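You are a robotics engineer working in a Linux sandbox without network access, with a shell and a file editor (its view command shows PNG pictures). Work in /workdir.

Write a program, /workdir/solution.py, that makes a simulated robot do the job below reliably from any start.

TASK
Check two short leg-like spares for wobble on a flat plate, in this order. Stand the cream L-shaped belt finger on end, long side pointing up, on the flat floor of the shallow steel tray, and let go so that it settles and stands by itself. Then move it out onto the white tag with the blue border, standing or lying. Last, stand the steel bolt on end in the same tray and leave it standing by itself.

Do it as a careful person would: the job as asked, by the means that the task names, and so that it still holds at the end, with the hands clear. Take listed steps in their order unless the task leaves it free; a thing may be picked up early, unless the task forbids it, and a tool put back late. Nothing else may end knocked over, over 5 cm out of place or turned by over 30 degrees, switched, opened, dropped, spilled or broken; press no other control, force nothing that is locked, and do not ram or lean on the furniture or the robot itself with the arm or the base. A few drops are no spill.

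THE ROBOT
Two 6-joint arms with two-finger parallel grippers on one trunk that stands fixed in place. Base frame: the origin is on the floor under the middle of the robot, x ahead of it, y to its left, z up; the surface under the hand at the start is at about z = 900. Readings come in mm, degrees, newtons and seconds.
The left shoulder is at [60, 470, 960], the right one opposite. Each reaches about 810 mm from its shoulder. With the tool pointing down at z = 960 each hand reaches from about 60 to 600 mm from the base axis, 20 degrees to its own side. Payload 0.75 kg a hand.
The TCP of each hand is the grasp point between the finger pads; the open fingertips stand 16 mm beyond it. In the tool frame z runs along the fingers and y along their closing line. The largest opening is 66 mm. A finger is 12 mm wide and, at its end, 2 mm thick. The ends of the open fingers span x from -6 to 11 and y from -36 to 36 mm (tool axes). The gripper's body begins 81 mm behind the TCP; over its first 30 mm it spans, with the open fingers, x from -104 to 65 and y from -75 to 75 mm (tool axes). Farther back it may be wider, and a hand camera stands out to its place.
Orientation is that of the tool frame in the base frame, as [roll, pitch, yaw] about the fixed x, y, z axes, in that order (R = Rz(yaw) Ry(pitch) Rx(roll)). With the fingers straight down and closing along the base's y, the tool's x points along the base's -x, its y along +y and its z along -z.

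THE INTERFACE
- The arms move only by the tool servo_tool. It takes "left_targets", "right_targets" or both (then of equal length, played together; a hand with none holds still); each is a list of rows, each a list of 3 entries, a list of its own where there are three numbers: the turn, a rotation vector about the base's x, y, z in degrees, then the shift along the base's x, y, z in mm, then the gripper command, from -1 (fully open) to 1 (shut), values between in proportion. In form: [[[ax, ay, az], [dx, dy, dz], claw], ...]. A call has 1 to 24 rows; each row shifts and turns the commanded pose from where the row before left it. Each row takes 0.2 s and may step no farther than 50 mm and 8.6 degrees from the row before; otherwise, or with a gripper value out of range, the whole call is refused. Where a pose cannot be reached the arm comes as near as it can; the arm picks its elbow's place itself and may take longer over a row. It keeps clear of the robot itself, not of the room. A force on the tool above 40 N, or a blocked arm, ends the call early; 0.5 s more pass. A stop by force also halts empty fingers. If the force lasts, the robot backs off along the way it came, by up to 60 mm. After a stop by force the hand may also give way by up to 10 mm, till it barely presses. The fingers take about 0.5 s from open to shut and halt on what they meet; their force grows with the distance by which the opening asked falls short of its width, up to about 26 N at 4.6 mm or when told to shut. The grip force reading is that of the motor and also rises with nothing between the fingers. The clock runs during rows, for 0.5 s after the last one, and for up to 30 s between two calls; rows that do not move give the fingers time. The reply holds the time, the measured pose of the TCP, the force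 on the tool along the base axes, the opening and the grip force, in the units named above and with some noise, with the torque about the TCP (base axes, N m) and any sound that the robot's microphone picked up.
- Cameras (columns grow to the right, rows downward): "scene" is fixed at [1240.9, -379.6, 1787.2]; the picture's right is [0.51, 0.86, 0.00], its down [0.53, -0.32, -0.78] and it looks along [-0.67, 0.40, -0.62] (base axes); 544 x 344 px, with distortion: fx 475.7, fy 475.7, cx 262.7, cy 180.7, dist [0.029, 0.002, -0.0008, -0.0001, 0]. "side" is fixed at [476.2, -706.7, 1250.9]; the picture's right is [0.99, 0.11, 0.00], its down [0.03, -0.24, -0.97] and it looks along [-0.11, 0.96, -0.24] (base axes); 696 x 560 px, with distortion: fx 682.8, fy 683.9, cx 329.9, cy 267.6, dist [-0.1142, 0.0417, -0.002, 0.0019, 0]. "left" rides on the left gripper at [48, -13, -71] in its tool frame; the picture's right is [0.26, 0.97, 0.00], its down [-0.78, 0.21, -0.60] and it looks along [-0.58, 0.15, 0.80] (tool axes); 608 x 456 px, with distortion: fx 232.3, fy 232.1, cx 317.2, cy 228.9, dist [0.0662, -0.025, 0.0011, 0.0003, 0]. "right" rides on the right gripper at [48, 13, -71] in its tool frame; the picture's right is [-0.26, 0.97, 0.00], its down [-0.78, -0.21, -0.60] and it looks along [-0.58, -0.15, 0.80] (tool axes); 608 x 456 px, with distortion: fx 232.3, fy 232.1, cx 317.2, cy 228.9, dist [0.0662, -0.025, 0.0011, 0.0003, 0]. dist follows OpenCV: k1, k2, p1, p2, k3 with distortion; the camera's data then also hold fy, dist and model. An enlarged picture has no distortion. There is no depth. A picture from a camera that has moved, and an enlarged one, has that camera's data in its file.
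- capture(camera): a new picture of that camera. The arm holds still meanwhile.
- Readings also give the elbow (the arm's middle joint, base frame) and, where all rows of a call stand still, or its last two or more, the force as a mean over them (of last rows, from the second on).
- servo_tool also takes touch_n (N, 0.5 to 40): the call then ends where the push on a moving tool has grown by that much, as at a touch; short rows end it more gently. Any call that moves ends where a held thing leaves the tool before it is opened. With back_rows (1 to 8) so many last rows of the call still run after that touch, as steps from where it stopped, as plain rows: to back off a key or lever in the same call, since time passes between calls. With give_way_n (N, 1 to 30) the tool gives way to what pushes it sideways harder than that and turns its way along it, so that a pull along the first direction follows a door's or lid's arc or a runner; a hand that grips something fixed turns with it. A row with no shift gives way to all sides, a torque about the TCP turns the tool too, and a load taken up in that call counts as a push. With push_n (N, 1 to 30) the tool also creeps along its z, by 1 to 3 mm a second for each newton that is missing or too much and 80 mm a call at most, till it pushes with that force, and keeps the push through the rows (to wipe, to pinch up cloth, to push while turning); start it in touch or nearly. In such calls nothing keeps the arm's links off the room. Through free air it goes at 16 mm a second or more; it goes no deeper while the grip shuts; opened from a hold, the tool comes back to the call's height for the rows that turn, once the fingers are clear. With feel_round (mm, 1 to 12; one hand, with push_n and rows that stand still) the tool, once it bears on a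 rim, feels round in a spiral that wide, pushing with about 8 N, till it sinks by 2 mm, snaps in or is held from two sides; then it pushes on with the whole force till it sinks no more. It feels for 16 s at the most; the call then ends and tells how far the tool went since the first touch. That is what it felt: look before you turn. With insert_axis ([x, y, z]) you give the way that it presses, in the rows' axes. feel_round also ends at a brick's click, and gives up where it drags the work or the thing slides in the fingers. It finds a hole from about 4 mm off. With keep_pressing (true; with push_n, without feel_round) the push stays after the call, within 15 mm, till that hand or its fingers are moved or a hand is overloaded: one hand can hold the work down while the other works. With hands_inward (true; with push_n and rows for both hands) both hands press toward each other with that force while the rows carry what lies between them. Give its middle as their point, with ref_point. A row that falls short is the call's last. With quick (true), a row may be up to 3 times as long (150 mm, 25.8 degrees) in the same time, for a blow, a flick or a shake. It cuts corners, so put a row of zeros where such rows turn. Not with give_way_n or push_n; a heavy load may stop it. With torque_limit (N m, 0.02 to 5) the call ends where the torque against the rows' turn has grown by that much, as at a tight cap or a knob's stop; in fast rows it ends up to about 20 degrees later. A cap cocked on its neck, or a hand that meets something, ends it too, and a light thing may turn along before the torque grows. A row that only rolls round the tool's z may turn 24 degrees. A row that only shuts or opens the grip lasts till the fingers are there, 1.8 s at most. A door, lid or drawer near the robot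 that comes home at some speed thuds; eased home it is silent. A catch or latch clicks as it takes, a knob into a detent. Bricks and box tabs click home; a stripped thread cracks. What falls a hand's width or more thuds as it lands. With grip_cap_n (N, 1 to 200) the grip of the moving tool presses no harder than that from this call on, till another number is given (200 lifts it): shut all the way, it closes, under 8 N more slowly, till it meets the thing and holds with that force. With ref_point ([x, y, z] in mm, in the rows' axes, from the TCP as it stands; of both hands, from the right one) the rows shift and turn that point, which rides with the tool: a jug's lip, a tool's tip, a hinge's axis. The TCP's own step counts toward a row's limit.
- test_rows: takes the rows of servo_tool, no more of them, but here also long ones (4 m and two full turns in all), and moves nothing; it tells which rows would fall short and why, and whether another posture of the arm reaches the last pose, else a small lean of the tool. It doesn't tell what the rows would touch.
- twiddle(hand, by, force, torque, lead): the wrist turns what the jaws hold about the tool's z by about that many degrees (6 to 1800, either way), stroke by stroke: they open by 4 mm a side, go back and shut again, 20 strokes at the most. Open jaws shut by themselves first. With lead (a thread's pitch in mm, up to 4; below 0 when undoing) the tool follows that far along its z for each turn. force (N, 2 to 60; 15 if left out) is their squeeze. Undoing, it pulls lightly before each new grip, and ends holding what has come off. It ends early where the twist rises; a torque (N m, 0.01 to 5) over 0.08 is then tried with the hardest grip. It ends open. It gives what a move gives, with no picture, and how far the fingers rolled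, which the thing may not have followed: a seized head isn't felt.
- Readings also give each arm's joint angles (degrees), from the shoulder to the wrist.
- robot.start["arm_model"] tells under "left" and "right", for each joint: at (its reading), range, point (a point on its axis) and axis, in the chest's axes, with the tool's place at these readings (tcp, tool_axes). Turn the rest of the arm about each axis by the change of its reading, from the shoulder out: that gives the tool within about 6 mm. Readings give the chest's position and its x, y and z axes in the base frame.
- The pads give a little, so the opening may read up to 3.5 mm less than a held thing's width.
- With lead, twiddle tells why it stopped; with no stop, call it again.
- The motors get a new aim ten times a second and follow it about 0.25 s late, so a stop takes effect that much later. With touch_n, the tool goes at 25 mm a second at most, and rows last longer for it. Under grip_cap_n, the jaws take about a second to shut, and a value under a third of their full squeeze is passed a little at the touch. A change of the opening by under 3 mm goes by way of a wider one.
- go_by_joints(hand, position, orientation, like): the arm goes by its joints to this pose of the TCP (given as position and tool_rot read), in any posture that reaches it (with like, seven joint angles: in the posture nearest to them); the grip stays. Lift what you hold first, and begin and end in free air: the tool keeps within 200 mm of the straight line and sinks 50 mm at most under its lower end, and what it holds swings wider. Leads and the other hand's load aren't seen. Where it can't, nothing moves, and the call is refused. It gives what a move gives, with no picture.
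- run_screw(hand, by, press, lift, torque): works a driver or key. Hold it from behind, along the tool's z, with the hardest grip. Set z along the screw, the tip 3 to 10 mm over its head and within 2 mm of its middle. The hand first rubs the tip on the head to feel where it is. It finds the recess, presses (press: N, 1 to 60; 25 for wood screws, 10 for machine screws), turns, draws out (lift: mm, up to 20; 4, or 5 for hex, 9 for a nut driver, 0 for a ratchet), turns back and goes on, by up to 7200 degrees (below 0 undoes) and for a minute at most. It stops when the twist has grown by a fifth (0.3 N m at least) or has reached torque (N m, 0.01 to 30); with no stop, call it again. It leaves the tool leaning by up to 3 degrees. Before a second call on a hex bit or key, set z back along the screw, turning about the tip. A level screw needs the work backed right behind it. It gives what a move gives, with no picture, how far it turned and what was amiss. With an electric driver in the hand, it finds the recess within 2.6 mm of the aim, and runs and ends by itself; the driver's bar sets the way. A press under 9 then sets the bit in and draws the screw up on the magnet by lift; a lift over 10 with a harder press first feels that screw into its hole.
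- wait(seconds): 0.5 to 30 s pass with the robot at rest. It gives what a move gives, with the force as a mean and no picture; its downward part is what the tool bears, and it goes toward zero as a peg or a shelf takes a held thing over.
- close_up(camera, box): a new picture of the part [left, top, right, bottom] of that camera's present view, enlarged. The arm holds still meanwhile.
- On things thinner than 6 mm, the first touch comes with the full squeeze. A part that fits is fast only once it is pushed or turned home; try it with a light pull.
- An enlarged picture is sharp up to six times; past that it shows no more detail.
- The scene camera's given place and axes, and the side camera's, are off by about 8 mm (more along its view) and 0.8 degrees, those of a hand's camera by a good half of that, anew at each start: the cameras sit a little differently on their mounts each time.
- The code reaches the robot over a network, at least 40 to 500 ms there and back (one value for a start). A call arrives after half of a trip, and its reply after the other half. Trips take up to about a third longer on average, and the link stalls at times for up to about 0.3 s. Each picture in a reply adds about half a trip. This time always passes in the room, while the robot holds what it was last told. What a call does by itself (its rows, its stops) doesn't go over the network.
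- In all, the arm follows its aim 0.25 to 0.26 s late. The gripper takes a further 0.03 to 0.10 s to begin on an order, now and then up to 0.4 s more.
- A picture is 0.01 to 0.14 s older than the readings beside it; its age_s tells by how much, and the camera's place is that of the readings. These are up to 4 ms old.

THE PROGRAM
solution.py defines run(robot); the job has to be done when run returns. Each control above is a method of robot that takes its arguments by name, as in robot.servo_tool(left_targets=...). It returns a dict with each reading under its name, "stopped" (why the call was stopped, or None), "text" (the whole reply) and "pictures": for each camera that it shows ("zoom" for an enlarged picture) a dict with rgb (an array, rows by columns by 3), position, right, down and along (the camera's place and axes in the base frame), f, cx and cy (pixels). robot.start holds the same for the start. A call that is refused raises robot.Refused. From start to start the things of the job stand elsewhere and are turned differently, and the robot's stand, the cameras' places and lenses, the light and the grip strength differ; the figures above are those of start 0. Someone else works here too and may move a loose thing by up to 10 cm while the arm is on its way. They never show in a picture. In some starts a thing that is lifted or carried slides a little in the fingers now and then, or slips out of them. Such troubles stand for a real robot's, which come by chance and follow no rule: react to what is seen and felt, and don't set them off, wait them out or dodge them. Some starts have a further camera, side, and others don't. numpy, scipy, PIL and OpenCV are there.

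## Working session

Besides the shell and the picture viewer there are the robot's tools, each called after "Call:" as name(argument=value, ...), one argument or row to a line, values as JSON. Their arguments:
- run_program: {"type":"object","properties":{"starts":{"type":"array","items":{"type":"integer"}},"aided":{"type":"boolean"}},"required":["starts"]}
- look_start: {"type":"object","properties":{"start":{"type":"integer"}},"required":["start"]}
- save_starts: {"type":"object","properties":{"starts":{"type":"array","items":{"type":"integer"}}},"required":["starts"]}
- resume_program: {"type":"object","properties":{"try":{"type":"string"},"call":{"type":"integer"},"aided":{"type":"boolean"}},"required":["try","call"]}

Start 0 reads:
time: 0.0
left_position: [308.6, 282.5, 1168.8]
left_tool_rot: [179.7, -0.5, 179.9]
left_contact_force: [-0.7, 0.2, -0.4]
left_moment: [-0.03, -0.05, -0.02]
left_finger_gap: 66.0
left_gripper_force: 0.0
left_joint angles: [37.0, -5.2, 0.0, 74.9, 0.1, 110.9, 36.8]
left_elbow: [86.1, 451.1, 1264.1]
right_position: [282.1, -68.4, 1085.8]
right_tool_rot: [-179.4, -0.4, 180.0]
right_contact_force: [0.2, 0.4, 0.1]
right_moment: [0.0, 0.01, -0.02]
right_finger_gap: 66.0
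right_gripper_force: 0.1
right_joint angles: [61.1, 22.5, 0.0, 53.7, 0.1, 104.5, 61.0]
right_elbow: [142.1, -321.2, 1214.0]
chest position: [0.1, 0.1, 959.9]
chest axes: [[1.0, 0.0, 0.0], [0.0, 1.0, 0.0], [0.0, 0.0, 1.0]]
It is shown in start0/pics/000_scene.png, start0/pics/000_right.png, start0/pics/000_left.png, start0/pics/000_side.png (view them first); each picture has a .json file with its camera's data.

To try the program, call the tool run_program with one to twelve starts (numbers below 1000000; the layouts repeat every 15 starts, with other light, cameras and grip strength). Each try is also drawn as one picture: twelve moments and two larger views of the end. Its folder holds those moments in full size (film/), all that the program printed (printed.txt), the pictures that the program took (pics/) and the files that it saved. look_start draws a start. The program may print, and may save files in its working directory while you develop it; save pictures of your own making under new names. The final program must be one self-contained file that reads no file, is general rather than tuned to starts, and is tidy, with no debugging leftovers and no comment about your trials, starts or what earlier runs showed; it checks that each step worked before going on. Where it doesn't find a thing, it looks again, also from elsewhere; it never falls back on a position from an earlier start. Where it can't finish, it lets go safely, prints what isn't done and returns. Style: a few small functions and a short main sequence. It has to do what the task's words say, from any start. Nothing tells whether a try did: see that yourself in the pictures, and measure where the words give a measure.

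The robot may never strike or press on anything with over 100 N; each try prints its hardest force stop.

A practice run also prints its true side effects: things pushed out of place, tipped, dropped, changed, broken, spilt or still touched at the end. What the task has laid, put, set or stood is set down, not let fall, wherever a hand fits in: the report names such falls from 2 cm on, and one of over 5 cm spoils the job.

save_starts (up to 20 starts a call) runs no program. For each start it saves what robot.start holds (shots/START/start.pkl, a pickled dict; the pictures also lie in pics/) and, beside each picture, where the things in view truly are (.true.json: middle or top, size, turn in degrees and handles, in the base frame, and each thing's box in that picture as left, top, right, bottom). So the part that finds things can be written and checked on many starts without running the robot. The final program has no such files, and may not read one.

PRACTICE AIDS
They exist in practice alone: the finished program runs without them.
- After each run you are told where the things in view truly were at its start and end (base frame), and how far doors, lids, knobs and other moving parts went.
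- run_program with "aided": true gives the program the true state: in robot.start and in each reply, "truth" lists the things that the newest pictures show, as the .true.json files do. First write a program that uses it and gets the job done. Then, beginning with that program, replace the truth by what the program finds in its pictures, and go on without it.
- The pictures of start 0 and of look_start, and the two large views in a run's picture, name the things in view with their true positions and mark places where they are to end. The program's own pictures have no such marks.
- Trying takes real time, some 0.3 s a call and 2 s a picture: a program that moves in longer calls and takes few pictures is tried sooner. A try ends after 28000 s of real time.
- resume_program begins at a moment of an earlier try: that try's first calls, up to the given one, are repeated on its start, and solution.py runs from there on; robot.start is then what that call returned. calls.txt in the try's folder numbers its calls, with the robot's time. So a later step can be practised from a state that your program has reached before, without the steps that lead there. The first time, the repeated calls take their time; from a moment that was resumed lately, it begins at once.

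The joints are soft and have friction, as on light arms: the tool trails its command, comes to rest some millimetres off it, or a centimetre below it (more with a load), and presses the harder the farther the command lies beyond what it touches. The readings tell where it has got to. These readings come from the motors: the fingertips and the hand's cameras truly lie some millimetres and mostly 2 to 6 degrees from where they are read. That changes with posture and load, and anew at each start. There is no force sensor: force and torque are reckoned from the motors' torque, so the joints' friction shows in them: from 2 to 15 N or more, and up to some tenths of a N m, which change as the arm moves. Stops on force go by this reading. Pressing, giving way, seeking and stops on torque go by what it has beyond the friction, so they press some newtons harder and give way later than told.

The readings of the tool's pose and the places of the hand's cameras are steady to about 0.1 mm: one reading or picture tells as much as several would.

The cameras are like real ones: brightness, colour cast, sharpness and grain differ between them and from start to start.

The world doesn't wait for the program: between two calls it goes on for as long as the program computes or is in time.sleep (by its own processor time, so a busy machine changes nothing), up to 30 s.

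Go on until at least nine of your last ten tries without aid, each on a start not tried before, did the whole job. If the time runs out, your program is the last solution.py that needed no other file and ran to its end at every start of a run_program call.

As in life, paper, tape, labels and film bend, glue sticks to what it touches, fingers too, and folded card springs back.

```bash
cd /workdir; ls -laR . | head -50; cat start0/pics/*.json; nproc; free -g; python3 -V; pip list 2>/dev/null | head -50
```

```text
.:
total 16
drwxr-xr-x  4 agent agent 4096 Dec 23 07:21 .
drwxr-xr-x 22 root  root  4096 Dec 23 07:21 ..
drwxr-xr-x  2 agent agent 4096 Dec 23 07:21 pics
drwxr-xr-x  3 agent agent 4096 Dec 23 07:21 start0

./pics:
total 8
drwxr-xr-x 2 agent agent 4096 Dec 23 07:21 .
drwxr-xr-x 4 agent agent 4096 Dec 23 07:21 ..

./start0:
total 12
drwxr-xr-x 3 agent agent 4096 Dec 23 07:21 .
drwxr-xr-x 4 agent agent 4096 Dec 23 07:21 ..
drwxr-xr-x 2 agent agent 4096 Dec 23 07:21 pics

./start0/pics:
total 1576
drwxr-xr-x 2 agent agent   4096 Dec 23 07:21 .
drwxr-xr-x 3 agent agent   4096 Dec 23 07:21 ..
-rw-r--r-- 1 agent agent    271 Jan  1  1970 000_left.json
-rw-r--r-- 1 agent agent 398551 Jan  1  1970 000_left.png
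-rw-r--r-- 1 agent agent    275 Jan  1  1970 000_right.json
-rw-r--r-- 1 agent agent 364100 Jan  1  1970 000_right.png
-rw-r--r-- 1 agent agent    272 Jan  1  1970 000_scene.json
-rw-r--r-- 1 agent agent 265933 Jan  1  1970 000_scene.png
-rw-r--r-- 1 agent agent    274 Jan  1  1970 000_side.json
-rw-r--r-- 1 agent agent 555003 Jan  1  1970 000_side.png
{"position": [260.3, 270.7, 1240.8], "right": [-0.2545, 0.9671, 0.0077], "down": [0.7816, 0.201, 0.5905], "along": [0.5694, 0.1563, -0.807], "f": 232.3, "cx": 317.2, "cy": 228.9, "fy": 232.1, "dist": [0.0662, -0.025, 0.0011, 0.0003, 0], "model": "radial", "age_s": 0.037}{"position": [234.0, -54.1, 1155.8], "right": [0.2553, 0.9668, -0.0105], "down": [0.7803, -0.1997, 0.5925], "along": [0.5708, -0.1594, -0.8054], "f": 232.3, "cx": 317.2, "cy": 228.9, "fy": 232.1, "dist": [0.0662, -0.025, 0.0011, 0.0003, 0], "model": "radial", "age_s": 0.027}{"position": [1240.9, -379.6, 1787.2], "right": [0.512, 0.859, 0.0], "down": [0.5328, -0.3176, -0.7844], "along": [-0.6738, 0.4017, -0.6202], "f": 475.7, "cx": 262.7, "cy": 180.7, "fy": 475.7, "dist": [0.029, 0.002, -0.0008, -0.0001, 0], "model": "radial", "age_s": 0.029}{"position": [476.2, -706.7, 1250.9], "right": [0.9937, 0.1123, 0.0], "down": [0.0275, -0.2429, -0.9697], "along": [-0.1089, 0.9635, -0.2445], "f": 682.8, "cx": 329.9, "cy": 267.6, "fy": 683.9, "dist": [-0.1142, 0.0417, -0.002, 0.0019, 0], "model": "radial", "age_s": 0.053}2
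               total        used        free      shared  buff/cache   available
Mem:               3           0           3           0           0           3
Swap:              0           0           0
Python 3.13.15
```

View /workdir/start0/pics/000_scene.png

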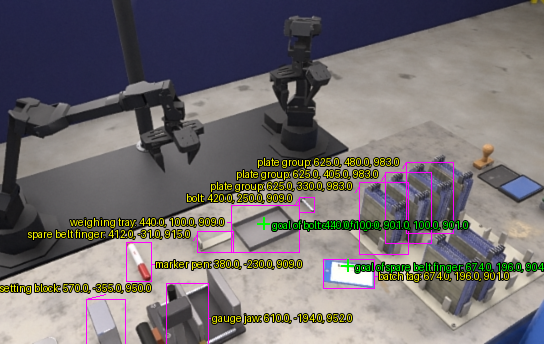

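View /workdir/start0/pics/000_right.png

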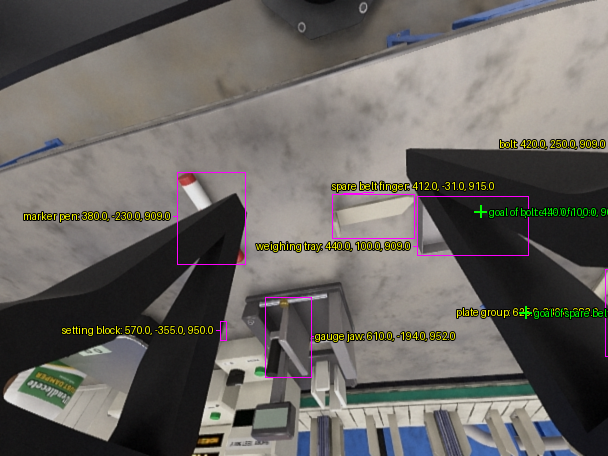

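View /workdir/start0/pics/000_left.png

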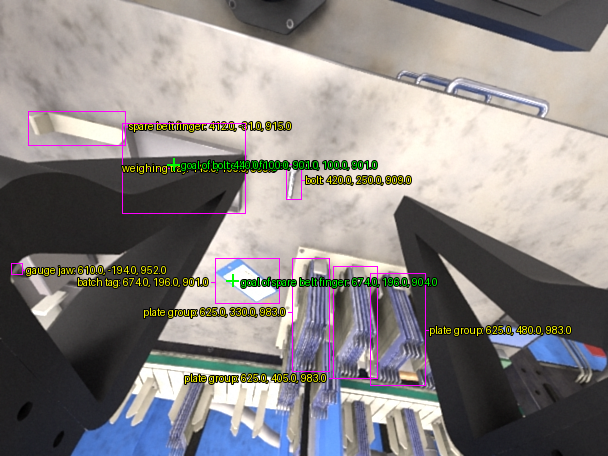

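View /workdir/start0/pics/000_side.png

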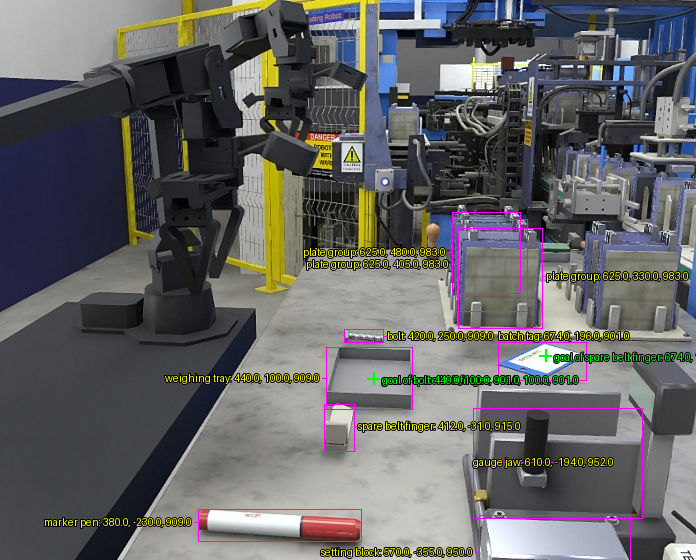

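Call:
save_starts(
  starts=[0,1,2,3,4,5,6,7,8,9,10,11,12,13,14,15,16,17,18,19],
)

```text
shots/0: start.pkl, pics/000_scene.true.json, pics/000_right.true.json, pics/000_left.true.json, pics/000_side.true.json
shots/1: start.pkl, pics/000_scene.true.json, pics/000_right.true.json, pics/000_left.true.json, pics/000_side.true.json
shots/2: start.pkl, pics/000_scene.true.json, pics/000_right.true.json, pics/000_left.true.json, pics/000_side.true.json
shots/3: start.pkl, pics/000_scene.true.json, pics/000_right.true.json, pics/000_left.true.json, pics/000_side.true.json
shots/4: start.pkl, pics/000_scene.true.json, pics/000_right.true.json, pics/000_left.true.json, pics/000_side.true.json
shots/5: start.pkl, pics/000_scene.true.json, pics/000_right.true.json, pics/000_left.true.json, pics/000_side.true.json
shots/6: start.pkl, pics/000_scene.true.json, pics/000_right.true.json, pics/000_left.true.json, pics/000_side.true.json
shots/7: start.pkl, pics/000_scene.true.json, pics/000_right.true.json, pics/000_left.true.json, pics/000_side.true.json
shots/8: start.pkl, pics/000_scene.true.json, pics/000_right.true.json, pics/000_left.true.json, pics/000_side.true.json
shots/9: start.pkl, pics/000_scene.true.json, pics/000_right.true.json, pics/000_left.true.json, pics/000_side.true.json
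shots/10: start.pkl, pics/000_scene.true.json, pics/000_right.true.json, pics/000_left.true.json, pics/000_side.true.json
shots/11: start.pkl, pics/000_scene.true.json, pics/000_right.true.json, pics/000_left.true.json, pics/000_side.true.json
shots/12: start.pkl, pics/000_scene.true.json, pics/000_right.true.json, pics/000_left.true.json, pics/000_side.true.json
shots/13: start.pkl, pics/000_scene.true.json, pics/000_right.true.json, pics/000_left.true.json, pics/000_side.true.json
shots/14: start.pkl, pics/000_scene.true.json, pics/000_right.true.json, pics/000_left.true.json, pics/000_side.true.json
shots/15: start.pkl, pics/000_scene.true.json, pics/000_right.true.json, pics/000_left.true.json, pics/000_side.true.json
shots/16: start.pkl, pics/000_scene.true.json, pics/000_right.true.json, pics/000_left.true.json, pics/000_side.true.json
shots/17: start.pkl, pics/000_scene.true.json, pics/000_right.true.json, pics/000_left.true.json, pics/000_side.true.json
shots/18: start.pkl, pics/000_scene.true.json, pics/000_right.true.json, pics/000_left.true.json, pics/000_side.true.json
shots/19: start.pkl, pics/000_scene.true.json, pics/000_right.true.json, pics/000_left.true.json, pics/000_side.true.json
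```

```bash
cd /workdir; ls -la . shots/0 shots/0/pics shots/*/pics | head -80; cat shots/0/pics/000_scene.true.json; echo; python3 -c "
import pickle
s=pickle.load(open('shots/0/start.pkl','rb'))
for k,v in s.items():
    if k=='pictures':
        for c,p in v.items(): print(c,{a:(b.shape if a=='rgb' else b) for a,b in p.items()})
    else: print(k,':',v)
"
```

```text
.:
total 20
drwxr-xr-x  5 agent agent 4096 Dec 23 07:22 .
drwxr-xr-x 22 root  root  4096 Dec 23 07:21 ..
drwxr-xr-x  2 agent agent 4096 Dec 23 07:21 pics
drwxr-xr-x 22 agent agent 4096 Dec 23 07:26 shots
drwxr-xr-x  3 agent agent 4096 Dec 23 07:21 start0

shots/0:
total 3332
drwxr-xr-x  3 agent agent    4096 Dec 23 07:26 .
drwxr-xr-x 22 agent agent    4096 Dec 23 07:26 ..
drwxr-xr-x  2 agent agent    4096 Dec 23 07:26 pics
-rw-r--r--  1 agent agent 3399640 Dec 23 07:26 start.pkl

shots/0/pics:
total 1576
drwxr-xr-x 2 agent agent   4096 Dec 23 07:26 .
drwxr-xr-x 3 agent agent   4096 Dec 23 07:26 ..
-rw-r--r-- 1 agent agent    271 Jan  1  1970 000_left.json
-rw-r--r-- 1 agent agent 395949 Jan  1  1970 000_left.png
-rw-r--r-- 1 agent agent   1799 Jan  1  1970 000_left.true.json
-rw-r--r-- 1 agent agent    275 Jan  1  1970 000_right.json
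-rw-r--r-- 1 agent agent 365408 Jan  1  1970 000_right.png
-rw-r--r-- 1 agent agent   1773 Jan  1  1970 000_right.true.json
-rw-r--r-- 1 agent agent    272 Jan  1  1970 000_scene.json
-rw-r--r-- 1 agent agent 252138 Jan  1  1970 000_scene.png
-rw-r--r-- 1 agent agent   1859 Jan  1  1970 000_scene.true.json
-rw-r--r-- 1 agent agent    274 Jan  1  1970 000_side.json
-rw-r--r-- 1 agent agent 549454 Jan  1  1970 000_side.png
-rw-r--r-- 1 agent agent   1860 Jan  1  1970 000_side.true.json

shots/0/pics:
total 1576
drwxr-xr-x 2 agent agent   4096 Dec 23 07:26 .
drwxr-xr-x 3 agent agent   4096 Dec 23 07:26 ..
-rw-r--r-- 1 agent agent    271 Jan  1  1970 000_left.json
-rw-r--r-- 1 agent agent 395949 Jan  1  1970 000_left.png
-rw-r--r-- 1 agent agent   1799 Jan  1  1970 000_left.true.json
-rw-r--r-- 1 agent agent    275 Jan  1  1970 000_right.json
-rw-r--r-- 1 agent agent 365408 Jan  1  1970 000_right.png
-rw-r--r-- 1 agent agent   1773 Jan  1  1970 000_right.true.json
-rw-r--r-- 1 agent agent    272 Jan  1  1970 000_scene.json
-rw-r--r-- 1 agent agent 252138 Jan  1  1970 000_scene.png
-rw-r--r-- 1 agent agent   1859 Jan  1  1970 000_scene.true.json
-rw-r--r-- 1 agent agent    274 Jan  1  1970 000_side.json
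-rw-r--r-- 1 agent agent 549454 Jan  1  1970 000_side.png
-rw-r--r-- 1 agent agent   1860 Jan  1  1970 000_side.true.json

shots/1/pics:
total 1712
drwxr-xr-x 2 agent agent   4096 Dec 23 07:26 .
drwxr-xr-x 3 agent agent   4096 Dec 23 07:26 ..
-rw-r--r-- 1 agent agent    272 Jan  1  1970 000_left.json
-rw-r--r-- 1 agent agent 383946 Jan  1  1970 000_left.png
-rw-r--r-- 1 agent agent   1603 Jan  1  1970 000_left.true.json
-rw-r--r-- 1 agent agent    274 Jan  1  1970 000_right.json
-rw-r--r-- 1 agent agent 444205 Jan  1  1970 000_right.png
-rw-r--r-- 1 agent agent   1604 Jan  1  1970 000_right.true.json
-rw-r--r-- 1 agent agent    273 Jan  1  1970 000_scene.json
-rw-r--r-- 1 agent agent 275054 Jan  1  1970 000_scene.png
-rw-r--r-- 1 agent agent   1661 Jan  1  1970 000_scene.true.json
-rw-r--r-- 1 agent agent    274 Jan  1  1970 000_side.json
-rw-r--r-- 1 agent agent 598282 Jan  1  1970 000_side.png
-rw-r--r-- 1 agent agent   1691 Jan  1  1970 000_side.true.json

shots/10/pics:
total 1588
drwxr-xr-x 2 agent agent   4096 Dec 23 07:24 .
drwxr-xr-x 3 agent agent   4096 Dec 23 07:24 ..
-rw-r--r-- 1 agent agent    271 Jan  1  1970 000_left.json
-rw-r--r-- 1 agent agent 386785 Jan  1  1970 000_left.png
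-rw-r--r-- 1 agent agent   1631 Jan  1  1970 000_left.true.json
-rw-r--r-- 1 agent agent    274 Jan  1  1970 000_right.json
-rw-r--r-- 1 agent agent 358536 Jan  1  1970 000_right.png
-rw-r--r-- 1 agent agent   1633 Jan  1  1970 000_right.true.json
-rw-r--r-- 1 agent agent    273 Jan  1  1970 000_scene.json
-rw-r--r-- 1 agent agent 289573 Jan  1  1970 000_scene.png
-rw-r--r-- 1 agent agent   1690 Jan  1  1970 000_scene.true.json
-rw-r--r-- 1 agent agent    271 Jan  1  1970 000_side.json
{"time_s": 0.0, "things": [{"name": "spare belt finger", "centre": [412.0, -31.0, 915.0], "size": [24.0, 98.0, 30.0], "yaw": 0.0, "tilt": 0, "foot_top_z": [900.0, 930.0], "box": [197, 231, 233, 252]}, {"name": "weighing tray inside", "top": [440.0, 100.0, 901.0], "size": [98.0, 148.0], "yaw": 0.0}, {"name": "batch tag", "centre": [674.0, 196.0, 901.0], "size": [120.0, 70.0, 2.0], "yaw": 49.0, "tilt": 0, "foot_top_z": [900.0, 901.0], "box": [323, 259, 374, 288]}, {"name": "bolt", "centre": [420.0, 250.0, 909.0], "size": [58.0, 20.0, 17.0], "yaw": 0.0, "tilt": 0, "foot_top_z": [900.0, 917.0], "box": [299, 197, 314, 212]}, {"name": "marker pen", "centre": [380.0, -230.0, 909.0], "size": [135.0, 20.0, 18.0], "yaw": 0.0, "tilt": 0, "foot_top_z": [900.0, 918.0], "box": [126, 242, 151, 281]}, {"name": "weighing tray", "centre": [440.0, 100.0, 909.0], "size": [100.0, 150.0, 18.0], "yaw": 0.0, "tilt": 0, "foot_top_z": [900.0, 918.0], "box": [231, 205, 299, 252]}, {"name": "plate group", "centre": [625.0, 330.0, 983.0], "size": [118.0, 38.0, 151.0], "yaw": 0.0, "tilt": 0, "foot_top_z": [908.0, 1059.0], "box": [359, 182, 408, 254]}, {"name": "gauge jaw", "centre": [610.0, -194.0, 952.0], "handles": [[585.0, -213.0, 995.0]], "moves": "slides", "axis": [0.0, 1.0, 0.0], "now": 0.0, "shut_open": [27.0, 0.0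], "box": [166, 283, 208, 350]}, {"name": "plate group", "centre": [625.0, 405.0, 983.0], "size": [118.0, 38.0, 151.0], "yaw": 0.0, "tilt": 0, "foot_top_z": [908.0, 1059.0], "box": [385, 172, 431, 243]}, {"name": "plate group", "centre": [625.0, 480.0, 983.0], "size": [118.0, 38.0, 151.0], "yaw": 0.0, "tilt": 0, "foot_top_z": [908.0, 1059.0], "box": [406, 162, 453, 233]}, {"name": "setting block", "centre": [570.0, -355.0, 950.0], "size": [80.0, 38.0, 100.0], "yaw": 0.0, "tilt": 0, "foot_top_z": [900.0, 1000.0], "box": [86, 299, 125, 362]}]}
stopped : None
text : time: 0.0
left_position: [308.6, 282.5, 1168.8]
left_tool_rot: [179.7, -0.5, 179.9]
left_contact_force: [-0.7, 0.2, -0.4]
left_moment: [-0.03, -0.05, -0.02]
left_finger_gap: 66.0
left_gripper_force: 0.0
left_joint angles: [37.0, -5.2, 0.0, 74.9, 0.1, 110.9, 36.8]
left_elbow: [86.1, 451.1, 1264.1]
right_position: [282.1, -68.4, 1085.8]
right_tool_rot: [-179.4, -0.4, 180.0]
right_contact_force: [0.2, 0.4, 0.1]
right_moment: [0.0, 0.01, -0.02]
right_finger_gap: 66.0
right_gripper_force: 0.1
right_joint angles: [61.1, 22.5, 0.0, 53.7, 0.1, 104.5, 61.0]
right_elbow: [142.1, -321.2, 1214.0]
chest position: [0.1, 0.1, 959.9]
chest axes: [[1.0, 0.0, 0.0], [0.0, 1.0, 0.0], [0.0, 0.0, 1.0]]
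time : 0.0
left_position : [308.6, 282.5, 1168.8]
left_tool_rot : [179.7, -0.5, 179.9]
left_contact_force : [-0.7, 0.2, -0.4]
left_moment : [-0.03, -0.05, -0.02]
left_finger_gap : 66.0
left_gripper_force : 0.0
left_joint angles : [37.0, -5.2, 0.0, 74.9, 0.1, 110.9, 36.8]
left_elbow : [86.1, 451.1, 1264.1]
right_position : [282.1, -68.4, 1085.8]
right_tool_rot : [-179.4, -0.4, 180.0]
right_contact_force : [0.2, 0.4, 0.1]
right_moment : [0.0, 0.01, -0.02]
right_finger_gap : 66.0
right_gripper_force : 0.1
right_joint angles : [61.1, 22.5, 0.0, 53.7, 0.1, 104.5, 61.0]
right_elbow : [142.1, -321.2, 1214.0]
chest position : [0.1, 0.1, 959.9]
chest axes : [[1.0, 0.0, 0.0], [0.0, 1.0, 0.0], [0.0, 0.0, 1.0]]
scene {'position': array([1240.9, -379.6, 1787.2]), 'right': array([0.512, 0.859, 0.   ]), 'down': array([ 0.5328, -0.3176, -0.7844]), 'along': array([-0.6738,  0.4017, -0.6202]), 'f': 475.7, 'cx': 262.7, 'cy': 180.7, 'fy': 475.7, 'dist': array([ 0.029 ,  0.002 , -0.0008, -0.0001,  0.    ]), 'model': 'radial', 'age_s': 0.029, 'rgb': (344, 544, 3)}
right {'position': array([ 234. ,  -54.1, 1155.8]), 'right': array([ 0.2553,  0.9668, -0.0105]), 'down': array([ 0.7803, -0.1997,  0.5925]), 'along': array([ 0.5708, -0.1594, -0.8054]), 'f': 232.3, 'cx': 317.2, 'cy': 228.9, 'fy': 232.1, 'dist': array([ 0.0662, -0.025 ,  0.0011,  0.0003,  0.    ]), 'model': 'radial', 'age_s': 0.027, 'rgb': (456, 608, 3)}
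left {'position': array([ 260.3,  270.7, 1240.8]), 'right': array([-0.2545,  0.9671,  0.0077]), 'down': array([0.7816, 0.201 , 0.5905]), 'along': array([ 0.5694,  0.1563, -0.807 ]), 'f': 232.3, 'cx': 317.2, 'cy': 228.9, 'fy': 232.1, 'dist': array([ 0.0662, -0.025 ,  0.0011,  0.0003,  0.    ]), 'model': 'radial', 'age_s': 0.037, 'rgb': (456, 608, 3)}
side {'position': array([ 476.2, -706.7, 1250.9]), 'right': array([0.9937, 0.1123, 0.    ]), 'down': array([ 0.0275, -0.2429, -0.9697]), 'along': array([-0.1089,  0.9635, -0.2445]), 'f': 682.8, 'cx': 329.9, 'cy': 267.6, 'fy': 683.9, 'dist': array([-0.1142,  0.0417, -0.002 ,  0.0019,  0.    ]), 'model': 'radial', 'age_s': 0.053, 'rgb': (560, 696, 3)}
arm_model : {'left': {'at': [36.97, -5.21, 0.0, 74.87, 0.1, 110.91, 36.84], 'range': [[-175.0, 175.0], [-104.0, 70.0], [0.0, 0.0], [2.0, 178.0], [-175.0, 175.0], [-105.0, 126.0], [-175.0, 175.0]], 'point': [[60.0, 470.0, -48.0], [60.0, 470.0, 0.0], [60.0, 470.0, 0.0], [85.6, 450.7, 304.2], [235.4, 338.0, 373.7], [310.4, 281.6, 408.5], [309.4, 282.1, 303.7]], 'axis': [[0.0, 0.0, -1.0], [0.6013, 0.799, 0.0], [0.0, 0.0, 0.0], [0.6013, 0.799, 0.0], [-0.7492, 0.5638, -0.3476], [0.6018, 0.7986, -0.0016], [0.0088, -0.0047, 1.0]], 'slides': [False, False, False, False, False, False, False], 'tcp': [308.7, 282.5, 208.7], 'tool_axes': [[-1.0, 0.002, 0.0081], [0.002, 1.0, 0.0047], [-0.0081, 0.0047, -1.0]]}, 'right': {'at': [61.07, 22.54, 0.0, 53.7, 0.07, 104.46, 61.03], 'range': [[-175.0, 175.0], [-104.0, 70.0], [0.0, 0.0], [2.0, 178.0], [-175.0, 175.0], [-105.0, 126.0], [-175.0, 175.0]], 'point': [[60.0, -470.0, -48.1], [60.0, -470.0, 0.0], [60.0, -470.0, 0.0], [142.2, -321.2, 254.3], [236.2, -151.2, 301.8], [283.2, -66.2, 325.6], [282.5, -67.3, 220.9]], 'axis': [[0.0, 0.0, 1.0], [-0.8752,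 0.4838, 0.0], [0.0, 0.0, 0.0], [-0.8752, 0.4838, 0.0], [0.4699, 0.8501, 0.2379], [-0.8753, 0.4835, 0.0013], [-0.007, -0.0101, -0.9999]], 'slides': [False, False, False, False, False, False, False], 'tcp': [281.9, -68.2, 125.9], 'tool_axes': [[-1.0, -0.0001, 0.0062], [-0.0002, 1.0, -0.0101], [-0.0062, -0.0101, -0.9999]]}}
```

```bash
cd /workdir; cat > tab.py <<'E'
import json,glob,pickle,numpy as np
for s in range(20):
    d={}
    for f in glob.glob(f'shots/{s}/pics/*.true.json'):
        for t in json.load(open(f))['things']:
            d.setdefault(t['name'],t)
    st=pickle.load(open(f'shots/{s}/start.pkl','rb'))
    print('==',s,list(st['pictures']),st['left_position'],st['right_position'], np.round(st['pictures']['scene']['position']), st['pictures']['scene']['rgb'].shape, st['pictures']['left']['rgb'].shape, st['pictures']['left']['f'])
    for n in ['spare belt finger','bolt','weighing tray','batch tag','marker pen']:
        t=d.get(n)
        if t: print('   ',n,t['centre'],t['size'],t['yaw'],t['tilt'],t['foot_top_z'])
    print('    others',[(n,t.get('centre')) for n,t in d.items() if n not in ['spare belt finger','bolt','weighing tray','batch tag','marker pen','weighing tray inside']])
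E
python3 tab.py
```

```text
== 0 ['scene', 'right', 'left', 'side'] [308.6, 282.5, 1168.8] [282.1, -68.4, 1085.8] [1241. -380. 1787.] (344, 544, 3) (456, 608, 3) 232.3
    spare belt finger [412.0, -31.0, 915.0] [24.0, 98.0, 30.0] 0.0 0 [900.0, 930.0]
    bolt [420.0, 250.0, 909.0] [58.0, 20.0, 17.0] 0.0 0 [900.0, 917.0]
    weighing tray [440.0, 100.0, 909.0] [100.0, 150.0, 18.0] 0.0 0 [900.0, 918.0]
    batch tag [674.0, 196.0, 901.0] [120.0, 70.0, 2.0] 49.0 0 [900.0, 901.0]
    marker pen [380.0, -230.0, 909.0] [135.0, 20.0, 18.0] 0.0 0 [900.0, 918.0]
    others [('plate group', [625.0, 330.0, 983.0]), ('gauge jaw', [610.0, -194.0, 952.0]), ('setting block', [570.0, -355.0, 950.0])]
== 1 ['scene', 'right', 'left', 'side'] [282.4, 214.1, 1139.3] [287.7, -35.8, 1086.2] [ 954. -189. 1580.] (344, 544, 3) (456, 608, 3) 232.3
    spare belt finger [412.0, -31.0, 915.0] [24.0, 98.0, 30.0] 0.0 0 [900.0, 930.0]
    bolt [420.0, 250.0, 909.0] [58.0, 20.0, 17.0] 0.0 0 [900.0, 917.0]
    weighing tray [440.0, 100.0, 909.0] [100.0, 150.0, 18.0] 0.0 0 [900.0, 918.0]
    batch tag [610.0, 180.0, 901.0] [120.0, 70.0, 2.0] -148.0 0 [900.0, 901.0]
    marker pen [380.0, -230.0, 909.0] [135.0, 20.0, 18.0] 0.0 0 [900.0, 918.0]
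    others [('gauge jaw', [610.0, -194.0, 952.0]), ('plate group', [625.0, 330.0, 983.0]), ('setting block', [570.0, -355.0, 950.0])]
== 2 ['scene', 'right', 'left', 'side'] [285.6, 51.7, 1085.4] [361.8, -300.8, 1087.8] [1071. -111. 1553.] (344, 544, 3) (456, 608, 3) 232.3
    spare belt finger [412.0, -231.0, 915.0] [24.0, 98.0, 30.0] 0.0 0 [900.0, 930.0]
    bolt [420.0, 50.0, 909.0] [58.0, 20.0, 17.0] 0.0 0 [900.0, 917.0]
    weighing tray [440.0, -100.0, 909.0] [100.0, 150.0, 18.0] 0.0 0 [900.0, 918.0]
    batch tag [652.0, -144.0, 901.0] [120.0, 70.0, 2.0] 42.0 0 [900.0, 901.0]
    marker pen [380.0, -430.0, 909.0] [135.0, 20.0, 18.0] 0.0 0 [900.0, 918.0]
    others [('gauge jaw', [610.0, -394.0, 952.0]), ('setting block', [570.0, -555.0, 950.0]), ('plate group', [625.0, 130.0, 983.0]), ('test button', [720.0, -500.0, 950.0])]
== 3 ['scene', 'right', 'left', 'side'] [283.7, 59.5, 1085.7] [346.0, -236.2, 1087.9] [ 870.  308. 1567.] (344, 544, 3) (456, 608, 3) 232.3
    spare belt finger [462.0, -231.0, 915.0] [24.0, 98.0, 30.0] 0.0 0 [900.0, 930.0]
    bolt [470.0, 50.0, 909.0] [58.0, 20.0, 17.0] 0.0 0 [900.0, 917.0]
    weighing tray [490.0, -100.0, 909.0] [100.0, 150.0, 18.0] 0.0 0 [900.0, 918.0]
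    batch tag [635.0, -190.0, 901.0] [120.0, 70.0, 2.0] -59.0 0 [900.0, 901.0]
    marker pen [430.0, -430.0, 909.0] [135.0, 20.0, 18.0] 0.0 0 [900.0, 918.0]
    others [('gauge jaw', [660.0, -394.0, 952.0]), ('plate group', [675.0, 130.0, 983.0]), ('setting block', [620.0, -555.0, 950.0])]
== 4 ['scene', 'right', 'left', 'side'] [275.7, 222.9, 1142.0] [288.5, -34.0, 1085.6] [1125.  157. 1506.] (344, 544, 3) (456, 608, 3) 232.3
    spare belt finger [412.0, -31.0, 915.0] [24.0, 98.0, 30.0] 0.0 0 [900.0, 930.0]
    bolt [420.0, 250.0, 909.0] [58.0, 20.0, 17.0] 0.0 0 [900.0, 917.0]
    weighing tray [440.0, 100.0, 909.0] [100.0, 150.0, 18.0] 0.0 0 [900.0, 918.0]
    batch tag [682.0, 197.0, 901.0] [120.0, 70.0, 2.0] -180.0 0 [900.0, 901.0]
    marker pen [380.0, -230.0, 909.0] [135.0, 20.0, 18.0] 0.0 0 [900.0, 918.0]
    others [('gauge jaw', [610.0, -194.0, 952.0]), ('plate group', [625.0, 330.0, 983.0]), ('setting block', [570.0, -355.0, 950.0])]
== 5 ['scene', 'right', 'left', 'side'] [289.9, 16.3, 1084.5] [269.1, -230.6, 1165.7] [ 738. -369. 1667.] (344, 544, 3) (456, 608, 3) 232.3
    spare belt finger [412.0, -281.0, 915.0] [24.0, 98.0, 30.0] 0.0 0 [900.0, 930.0]
    bolt [420.0, 0.0, 909.0] [58.0, 20.0, 17.0] 0.0 0 [900.0, 917.0]
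    weighing tray [440.0, -150.0, 909.0] [100.0, 150.0, 18.0] 0.0 0 [900.0, 918.0]
    batch tag [543.0, -106.0, 901.0] [120.0, 70.0, 2.0] -85.0 0 [900.0, 901.0]
    marker pen [380.0, -480.0, 909.0] [135.0, 20.0, 18.0] 0.0 0 [900.0, 918.0]
    others [('plate group', [625.0, 80.0, 983.0])]
== 6 ['scene', 'right', 'left', 'side'] [286.0, 51.2, 1085.8] [275.9, -223.2, 1151.9] [1114. -140. 1430.] (344, 544, 3) (456, 608, 3) 232.3
    spare belt finger [412.0, -281.0, 915.0] [24.0, 98.0, 30.0] 0.0 0 [900.0, 930.0]
    bolt [420.0, 0.0, 909.0] [58.0, 20.0, 17.0] 0.0 0 [900.0, 917.0]
    weighing tray [440.0, -150.0, 909.0] [100.0, 150.0, 18.0] 0.0 0 [900.0, 918.0]
    batch tag [619.0, -160.0, 901.0] [120.0, 70.0, 2.0] -55.0 0 [900.0, 901.0]
    marker pen [380.0, -480.0, 909.0] [135.0, 20.0, 18.0] 0.0 0 [900.0, 918.0]
    others [('plate group', [625.0, 80.0, 983.0]), ('torn plate group', [625.0, 305.0, 983.0]), ('top bench drawer', [461.0, 290.0, 753.0]), ('gauge jaw', [610.0, -444.0, 952.0])]
== 7 ['scene', 'right', 'left', 'side'] [303.4, 182.8, 1086.8] [279.7, -77.1, 1085.3] [ 806. -379. 1560.] (344, 544, 3) (456, 608, 3) 232.3
    spare belt finger [412.0, -31.0, 915.0] [24.0, 98.0, 30.0] 0.0 0 [900.0, 930.0]
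    bolt [420.0, 250.0, 909.0] [58.0, 20.0, 17.0] 0.0 0 [900.0, 917.0]
    weighing tray [440.0, 100.0, 909.0] [100.0, 150.0, 18.0] 0.0 0 [900.0, 918.0]
    batch tag [630.0, 110.0, 901.0] [120.0, 70.0, 2.0] -63.0 0 [900.0, 901.0]
    marker pen [380.0, -230.0, 909.0] [135.0, 20.0, 18.0] 0.0 0 [900.0, 918.0]
    others [('plate group', [625.0, 330.0, 983.0]), ('gauge jaw', [610.0, -194.0, 952.0]), ('setting block', [570.0, -355.0, 950.0])]
== 8 ['scene', 'right', 'left', 'side'] [286.3, 49.1, 1085.7] [404.3, -369.6, 1087.3] [1073. -141. 1585.] (344, 544, 3) (456, 608, 3) 232.3
    spare belt finger [462.0, -281.0, 915.0] [24.0, 98.0, 30.0] 0.0 0 [900.0, 930.0]
    bolt [470.0, 0.0, 909.0] [58.0, 20.0, 17.0] 0.0 0 [900.0, 917.0]
    weighing tray [490.0, -150.0, 909.0] [100.0, 150.0, 18.0] 0.0 0 [900.0, 918.0]
    batch tag [671.0, -178.0, 901.0] [120.0, 70.0, 2.0] 171.0 0 [900.0, 901.0]
    marker pen [430.0, -480.0, 909.0] [135.0, 20.0, 18.0] 0.0 0 [900.0, 918.0]
    others [('gauge jaw', [660.0, -444.0, 952.0]), ('setting block', [620.0, -605.0, 950.0]), ('plate group', [675.0, 80.0, 983.0]), ('test button', [770.0, -550.0, 950.0])]
== 9 ['scene', 'right', 'left', 'side'] [307.7, 284.3, 1145.6] [287.4, -41.5, 1085.5] [1028.  -68. 1530.] (344, 544, 3) (456, 608, 3) 232.3
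    spare belt finger [412.0, -31.0, 915.0] [24.0, 98.0, 30.0] 0.0 0 [900.0, 930.0]
    bolt [420.0, 250.0, 909.0] [58.0, 20.0, 17.0] 0.0 0 [900.0, 917.0]
    weighing tray [440.0, 100.0, 909.0] [100.0, 150.0, 18.0] 0.0 0 [900.0, 918.0]
    batch tag [609.0, 181.0, 901.0] [120.0, 70.0, 2.0] 24.0 0 [900.0, 901.0]
    marker pen [380.0, -230.0, 909.0] [135.0, 20.0, 18.0] 0.0 0 [900.0, 918.0]
    others [('plate group', [625.0, 330.0, 983.0]), ('gauge jaw', [610.0, -194.0, 952.0]), ('setting block', [570.0, -355.0, 950.0])]
== 10 ['scene', 'right', 'left', 'side'] [279.4, 76.4, 1085.9] [302.3, -185.3, 1087.9] [1009. -479. 1492.] (344, 544, 3) (456, 608, 3) 232.3
    spare belt finger [412.0, -231.0, 915.0] [24.0, 98.0, 30.0] 0.0 0 [900.0, 930.0]
    bolt [420.0, 50.0, 909.0] [58.0, 20.0, 17.0] 0.0 0 [900.0, 917.0]
    weighing tray [440.0, -100.0, 909.0] [100.0, 150.0, 18.0] 0.0 0 [900.0, 918.0]
    batch tag [679.0, -175.0, 901.0] [120.0, 70.0, 2.0] 146.0 0 [900.0, 901.0]
    marker pen [380.0, -430.0, 909.0] [135.0, 20.0, 18.0] 0.0 0 [900.0, 918.0]
    others [('plate group', [625.0, 130.0, 983.0]), ('gauge jaw', [610.0, -394.0, 952.0])]
== 11 ['scene', 'right', 'left', 'side'] [397.7, 316.2, 1088.1] [284.4, -55.9, 1085.6] [1002.  -93. 1562.] (344, 544, 3) (456, 608, 3) 232.3
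    spare belt finger [412.0, -31.0, 915.0] [24.0, 98.0, 30.0] 0.0 0 [900.0, 930.0]
    bolt [420.0, 250.0, 909.0] [58.0, 20.0, 17.0] 0.0 0 [900.0, 917.0]
    weighing tray [440.0, 100.0, 909.0] [100.0, 150.0, 18.0] 0.0 0 [900.0, 918.0]
    batch tag [640.0, 170.0, 901.0] [120.0, 70.0, 2.0] 94.0 0 [900.0, 901.0]
    marker pen [380.0, -230.0, 909.0] [135.0, 20.0, 18.0] 0.0 0 [900.0, 918.0]
    others [('plate group', [625.0, 330.0, 983.0]), ('torn plate group', [625.0, 555.0, 983.0]), ('gauge jaw', [610.0, -194.0, 952.0]), ('setting block', [570.0, -355.0, 950.0])]
== 12 ['scene', 'right', 'left', 'side'] [282.6, 64.7, 1085.4] [284.6, -211.5, 1145.8] [ 903.  577. 1798.] (344, 544, 3) (456, 608, 3) 232.3
    spare belt finger [412.0, -231.0, 915.0] [24.0, 98.0, 30.0] 0.0 0 [900.0, 930.0]
    bolt [420.0, 50.0, 909.0] [58.0, 20.0, 17.0] 0.0 0 [900.0, 917.0]
    weighing tray [440.0, -100.0, 909.0] [100.0, 150.0, 18.0] 0.0 0 [900.0, 918.0]
    batch tag [580.0, -58.0, 901.0] [120.0, 70.0, 2.0] -145.0 0 [900.0, 901.0]
    marker pen [380.0, -430.0, 909.0] [135.0, 20.0, 18.0] 0.0 0 [900.0, 918.0]
    others [('plate group', [625.0, 130.0, 983.0]), ('gauge jaw', [610.0, -394.0, 952.0])]
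== 13 ['scene', 'right', 'left', 'side'] [349.1, 231.5, 1086.8] [287.8, -38.3, 1085.4] [1011.    4. 1629.] (344, 544, 3) (456, 608, 3) 232.3
    spare belt finger [412.0, -31.0, 915.0] [24.0, 98.0, 30.0] 0.0 0 [900.0, 930.0]
    bolt [420.0, 250.0, 909.0] [58.0, 20.0, 17.0] 0.0 0 [900.0, 917.0]
    weighing tray [440.0, 100.0, 909.0] [100.0, 150.0, 18.0] 0.0 0 [900.0, 918.0]
    batch tag [669.0, 197.0, 901.0] [120.0, 70.0, 2.0] -83.0 0 [900.0, 901.0]
    marker pen [380.0, -230.0, 909.0] [135.0, 20.0, 18.0] 0.0 0 [900.0, 918.0]
    others [('plate group', [625.0, 330.0, 983.0]), ('gauge jaw', [610.0, -194.0, 952.0]), ('torn plate group', [625.0, 555.0, 983.0]), ('setting block', [570.0, -355.0, 950.0])]
== 14 ['scene', 'right', 'left', 'side'] [284.1, 60.6, 1085.5] [288.5, -206.3, 1129.8] [ 807. -409. 1615.] (344, 544, 3) (456, 608, 3) 232.3
    spare belt finger [412.0, -231.0, 915.0] [24.0, 98.0, 30.0] 0.0 0 [900.0, 930.0]
    bolt [420.0, 50.0, 909.0] [58.0, 20.0, 17.0] 0.0 0 [900.0, 917.0]
    weighing tray [440.0, -100.0, 909.0] [100.0, 150.0, 18.0] 0.0 0 [900.0, 918.0]
    batch tag [597.0, -75.0, 901.0] [120.0, 70.0, 2.0] -87.0 0 [900.0, 901.0]
    marker pen [380.0, -430.0, 909.0] [135.0, 20.0, 18.0] 0.0 0 [900.0, 918.0]
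    others [('plate group', [625.0, 130.0, 983.0]), ('gauge jaw', [610.0, -394.0, 952.0])]
== 15 ['scene', 'right', 'left', 'side'] [294.4, 196.7, 1126.0] [288.9, -26.0, 1085.3] [ 804.  674. 2008.] (344, 544, 3) (456, 608, 3) 232.3
    spare belt finger [412.0, -31.0, 915.0] [24.0, 98.0, 30.0] 0.0 0 [900.0, 930.0]
    bolt [420.0, 250.0, 909.0] [58.0, 20.0, 17.0] 0.0 0 [900.0, 917.0]
    weighing tray [440.0, 100.0, 909.0] [100.0, 150.0, 18.0] 0.0 0 [900.0, 918.0]
    batch tag [674.0, 196.0, 901.0] [120.0, 70.0, 2.0] 49.0 0 [900.0, 901.0]
    marker pen [380.0, -230.0, 909.0] [135.0, 20.0, 18.0] 0.0 0 [900.0, 918.0]
    others [('gauge jaw', [610.0, -194.0, 952.0]), ('plate group', [625.0, 330.0, 983.0])]
== 16 ['scene', 'right', 'left', 'side'] [312.6, 278.5, 1087.8] [289.6, -17.1, 1085.9] [ 224. -544. 1475.] (344, 544, 3) (456, 608, 3) 232.3
    spare belt finger [412.0, -31.0, 915.0] [24.0, 98.0, 30.0] 0.0 0 [900.0, 930.0]
    bolt [420.0, 250.0, 909.0] [58.0, 20.0, 17.0] 0.0 0 [900.0, 917.0]
    weighing tray [440.0, 100.0, 909.0] [100.0, 150.0, 18.0] 0.0 0 [900.0, 918.0]
    batch tag [610.0, 180.0, 901.0] [120.0, 70.0, 2.0] -148.0 0 [900.0, 901.0]
    marker pen [380.0, -230.0, 909.0] [135.0, 20.0, 18.0] 0.0 0 [900.0, 918.0]
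    others [('plate group', [625.0, 330.0, 983.0]), ('gauge jaw', [610.0, -194.0, 952.0]), ('torn plate group', [625.0, 555.0, 983.0]), ('top bench drawer', [461.0, 540.0, 753.0])]
== 17 ['scene', 'right', 'left', 'side'] [283.0, 64.8, 1085.7] [306.0, -178.7, 1130.6] [ 920.  192. 1628.] (344, 544, 3) (456, 608, 3) 232.3
    spare belt finger [412.0, -231.0, 915.0] [24.0, 98.0, 30.0] 0.0 0 [900.0, 930.0]
    bolt [420.0, 50.0, 909.0] [58.0, 20.0, 17.0] 0.0 0 [900.0, 917.0]
    weighing tray [440.0, -100.0, 909.0] [100.0, 150.0, 18.0] 0.0 0 [900.0, 918.0]
    batch tag [652.0, -144.0, 901.0] [120.0, 70.0, 2.0] 42.0 0 [900.0, 901.0]
    marker pen [380.0, -430.0, 909.0] [135.0, 20.0, 18.0] 0.0 0 [900.0, 918.0]
    others [('plate group', [625.0, 130.0, 983.0]), ('gauge jaw', [610.0, -394.0, 952.0])]
== 18 ['scene', 'right', 'left', 'side'] [288.4, 31.7, 1085.6] [277.7, -220.8, 1152.0] [ 950. -191. 1635.] (344, 544, 3) (456, 608, 3) 232.3
    spare belt finger [462.0, -231.0, 915.0] [24.0, 98.0, 30.0] 0.0 0 [900.0, 930.0]
    bolt [470.0, 50.0, 909.0] [58.0, 20.0, 17.0] 0.0 0 [900.0, 917.0]
    weighing tray [490.0, -100.0, 909.0] [100.0, 150.0, 18.0] 0.0 0 [900.0, 918.0]
    batch tag [635.0, -190.0, 901.0] [120.0, 70.0, 2.0] -59.0 0 [900.0, 901.0]
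    marker pen [430.0, -430.0, 909.0] [135.0, 20.0, 18.0] 0.0 0 [900.0, 918.0]
    others [('plate group', [675.0, 130.0, 983.0])]
== 19 ['scene', 'right', 'left', 'side'] [287.5, 207.9, 1142.9] [289.4, -20.6, 1085.4] [ 740.  690. 2003.] (344, 544, 3) (456, 608, 3) 232.3
    spare belt finger [412.0, -31.0, 915.0] [24.0, 98.0, 30.0] 0.0 0 [900.0, 930.0]
    bolt [420.0, 250.0, 909.0] [58.0, 20.0, 17.0] 0.0 0 [900.0, 917.0]
    weighing tray [440.0, 100.0, 909.0] [100.0, 150.0, 18.0] 0.0 0 [900.0, 918.0]
    batch tag [682.0, 197.0, 901.0] [120.0, 70.0, 2.0] -180.0 0 [900.0, 901.0]
    marker pen [380.0, -230.0, 909.0] [135.0, 20.0, 18.0] 0.0 0 [900.0, 918.0]
    others [('gauge jaw', [610.0, -194.0, 952.0]), ('plate group', [625.0, 330.0, 983.0])]
```

```bash
cd /workdir; python3 -c "
import cv2,numpy as np
ims=[cv2.resize(cv2.imread(f'shots/{s}/pics/000_scene.png'),(544,344)) for s in range(15)]
for i,im in enumerate(ims): cv2.putText(im,str(i),(5,25),0,0.9,(0,255,255),2)
cv2.imwrite('m_scene.png',np.vstack([np.hstack(ims[i*3:i*3+3]) for i in range(5)]))
"; python3 -c "import cv2,scipy,numpy;print(cv2.__version__,scipy.__version__,numpy.__version__)"; python3 -c "import matplotlib"; python3 -c "import sklearn"; python3 -c "import torch"; python3 -c "import mujoco"
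```

```text
4.12.0 1.16.1 2.3.5Traceback (most recent call last):
  File "<string>", line 1, in <module>
    import matplotlib
ModuleNotFoundError: No module named 'matplotlib'
Traceback (most recent call last):
  File "<string>", line 1, in <module>
    import sklearn
ModuleNotFoundError: No module named 'sklearn'
Traceback (most recent call last):
  File "<string>", line 1, in <module>
    import torch
ModuleNotFoundError: No module named 'torch'
```

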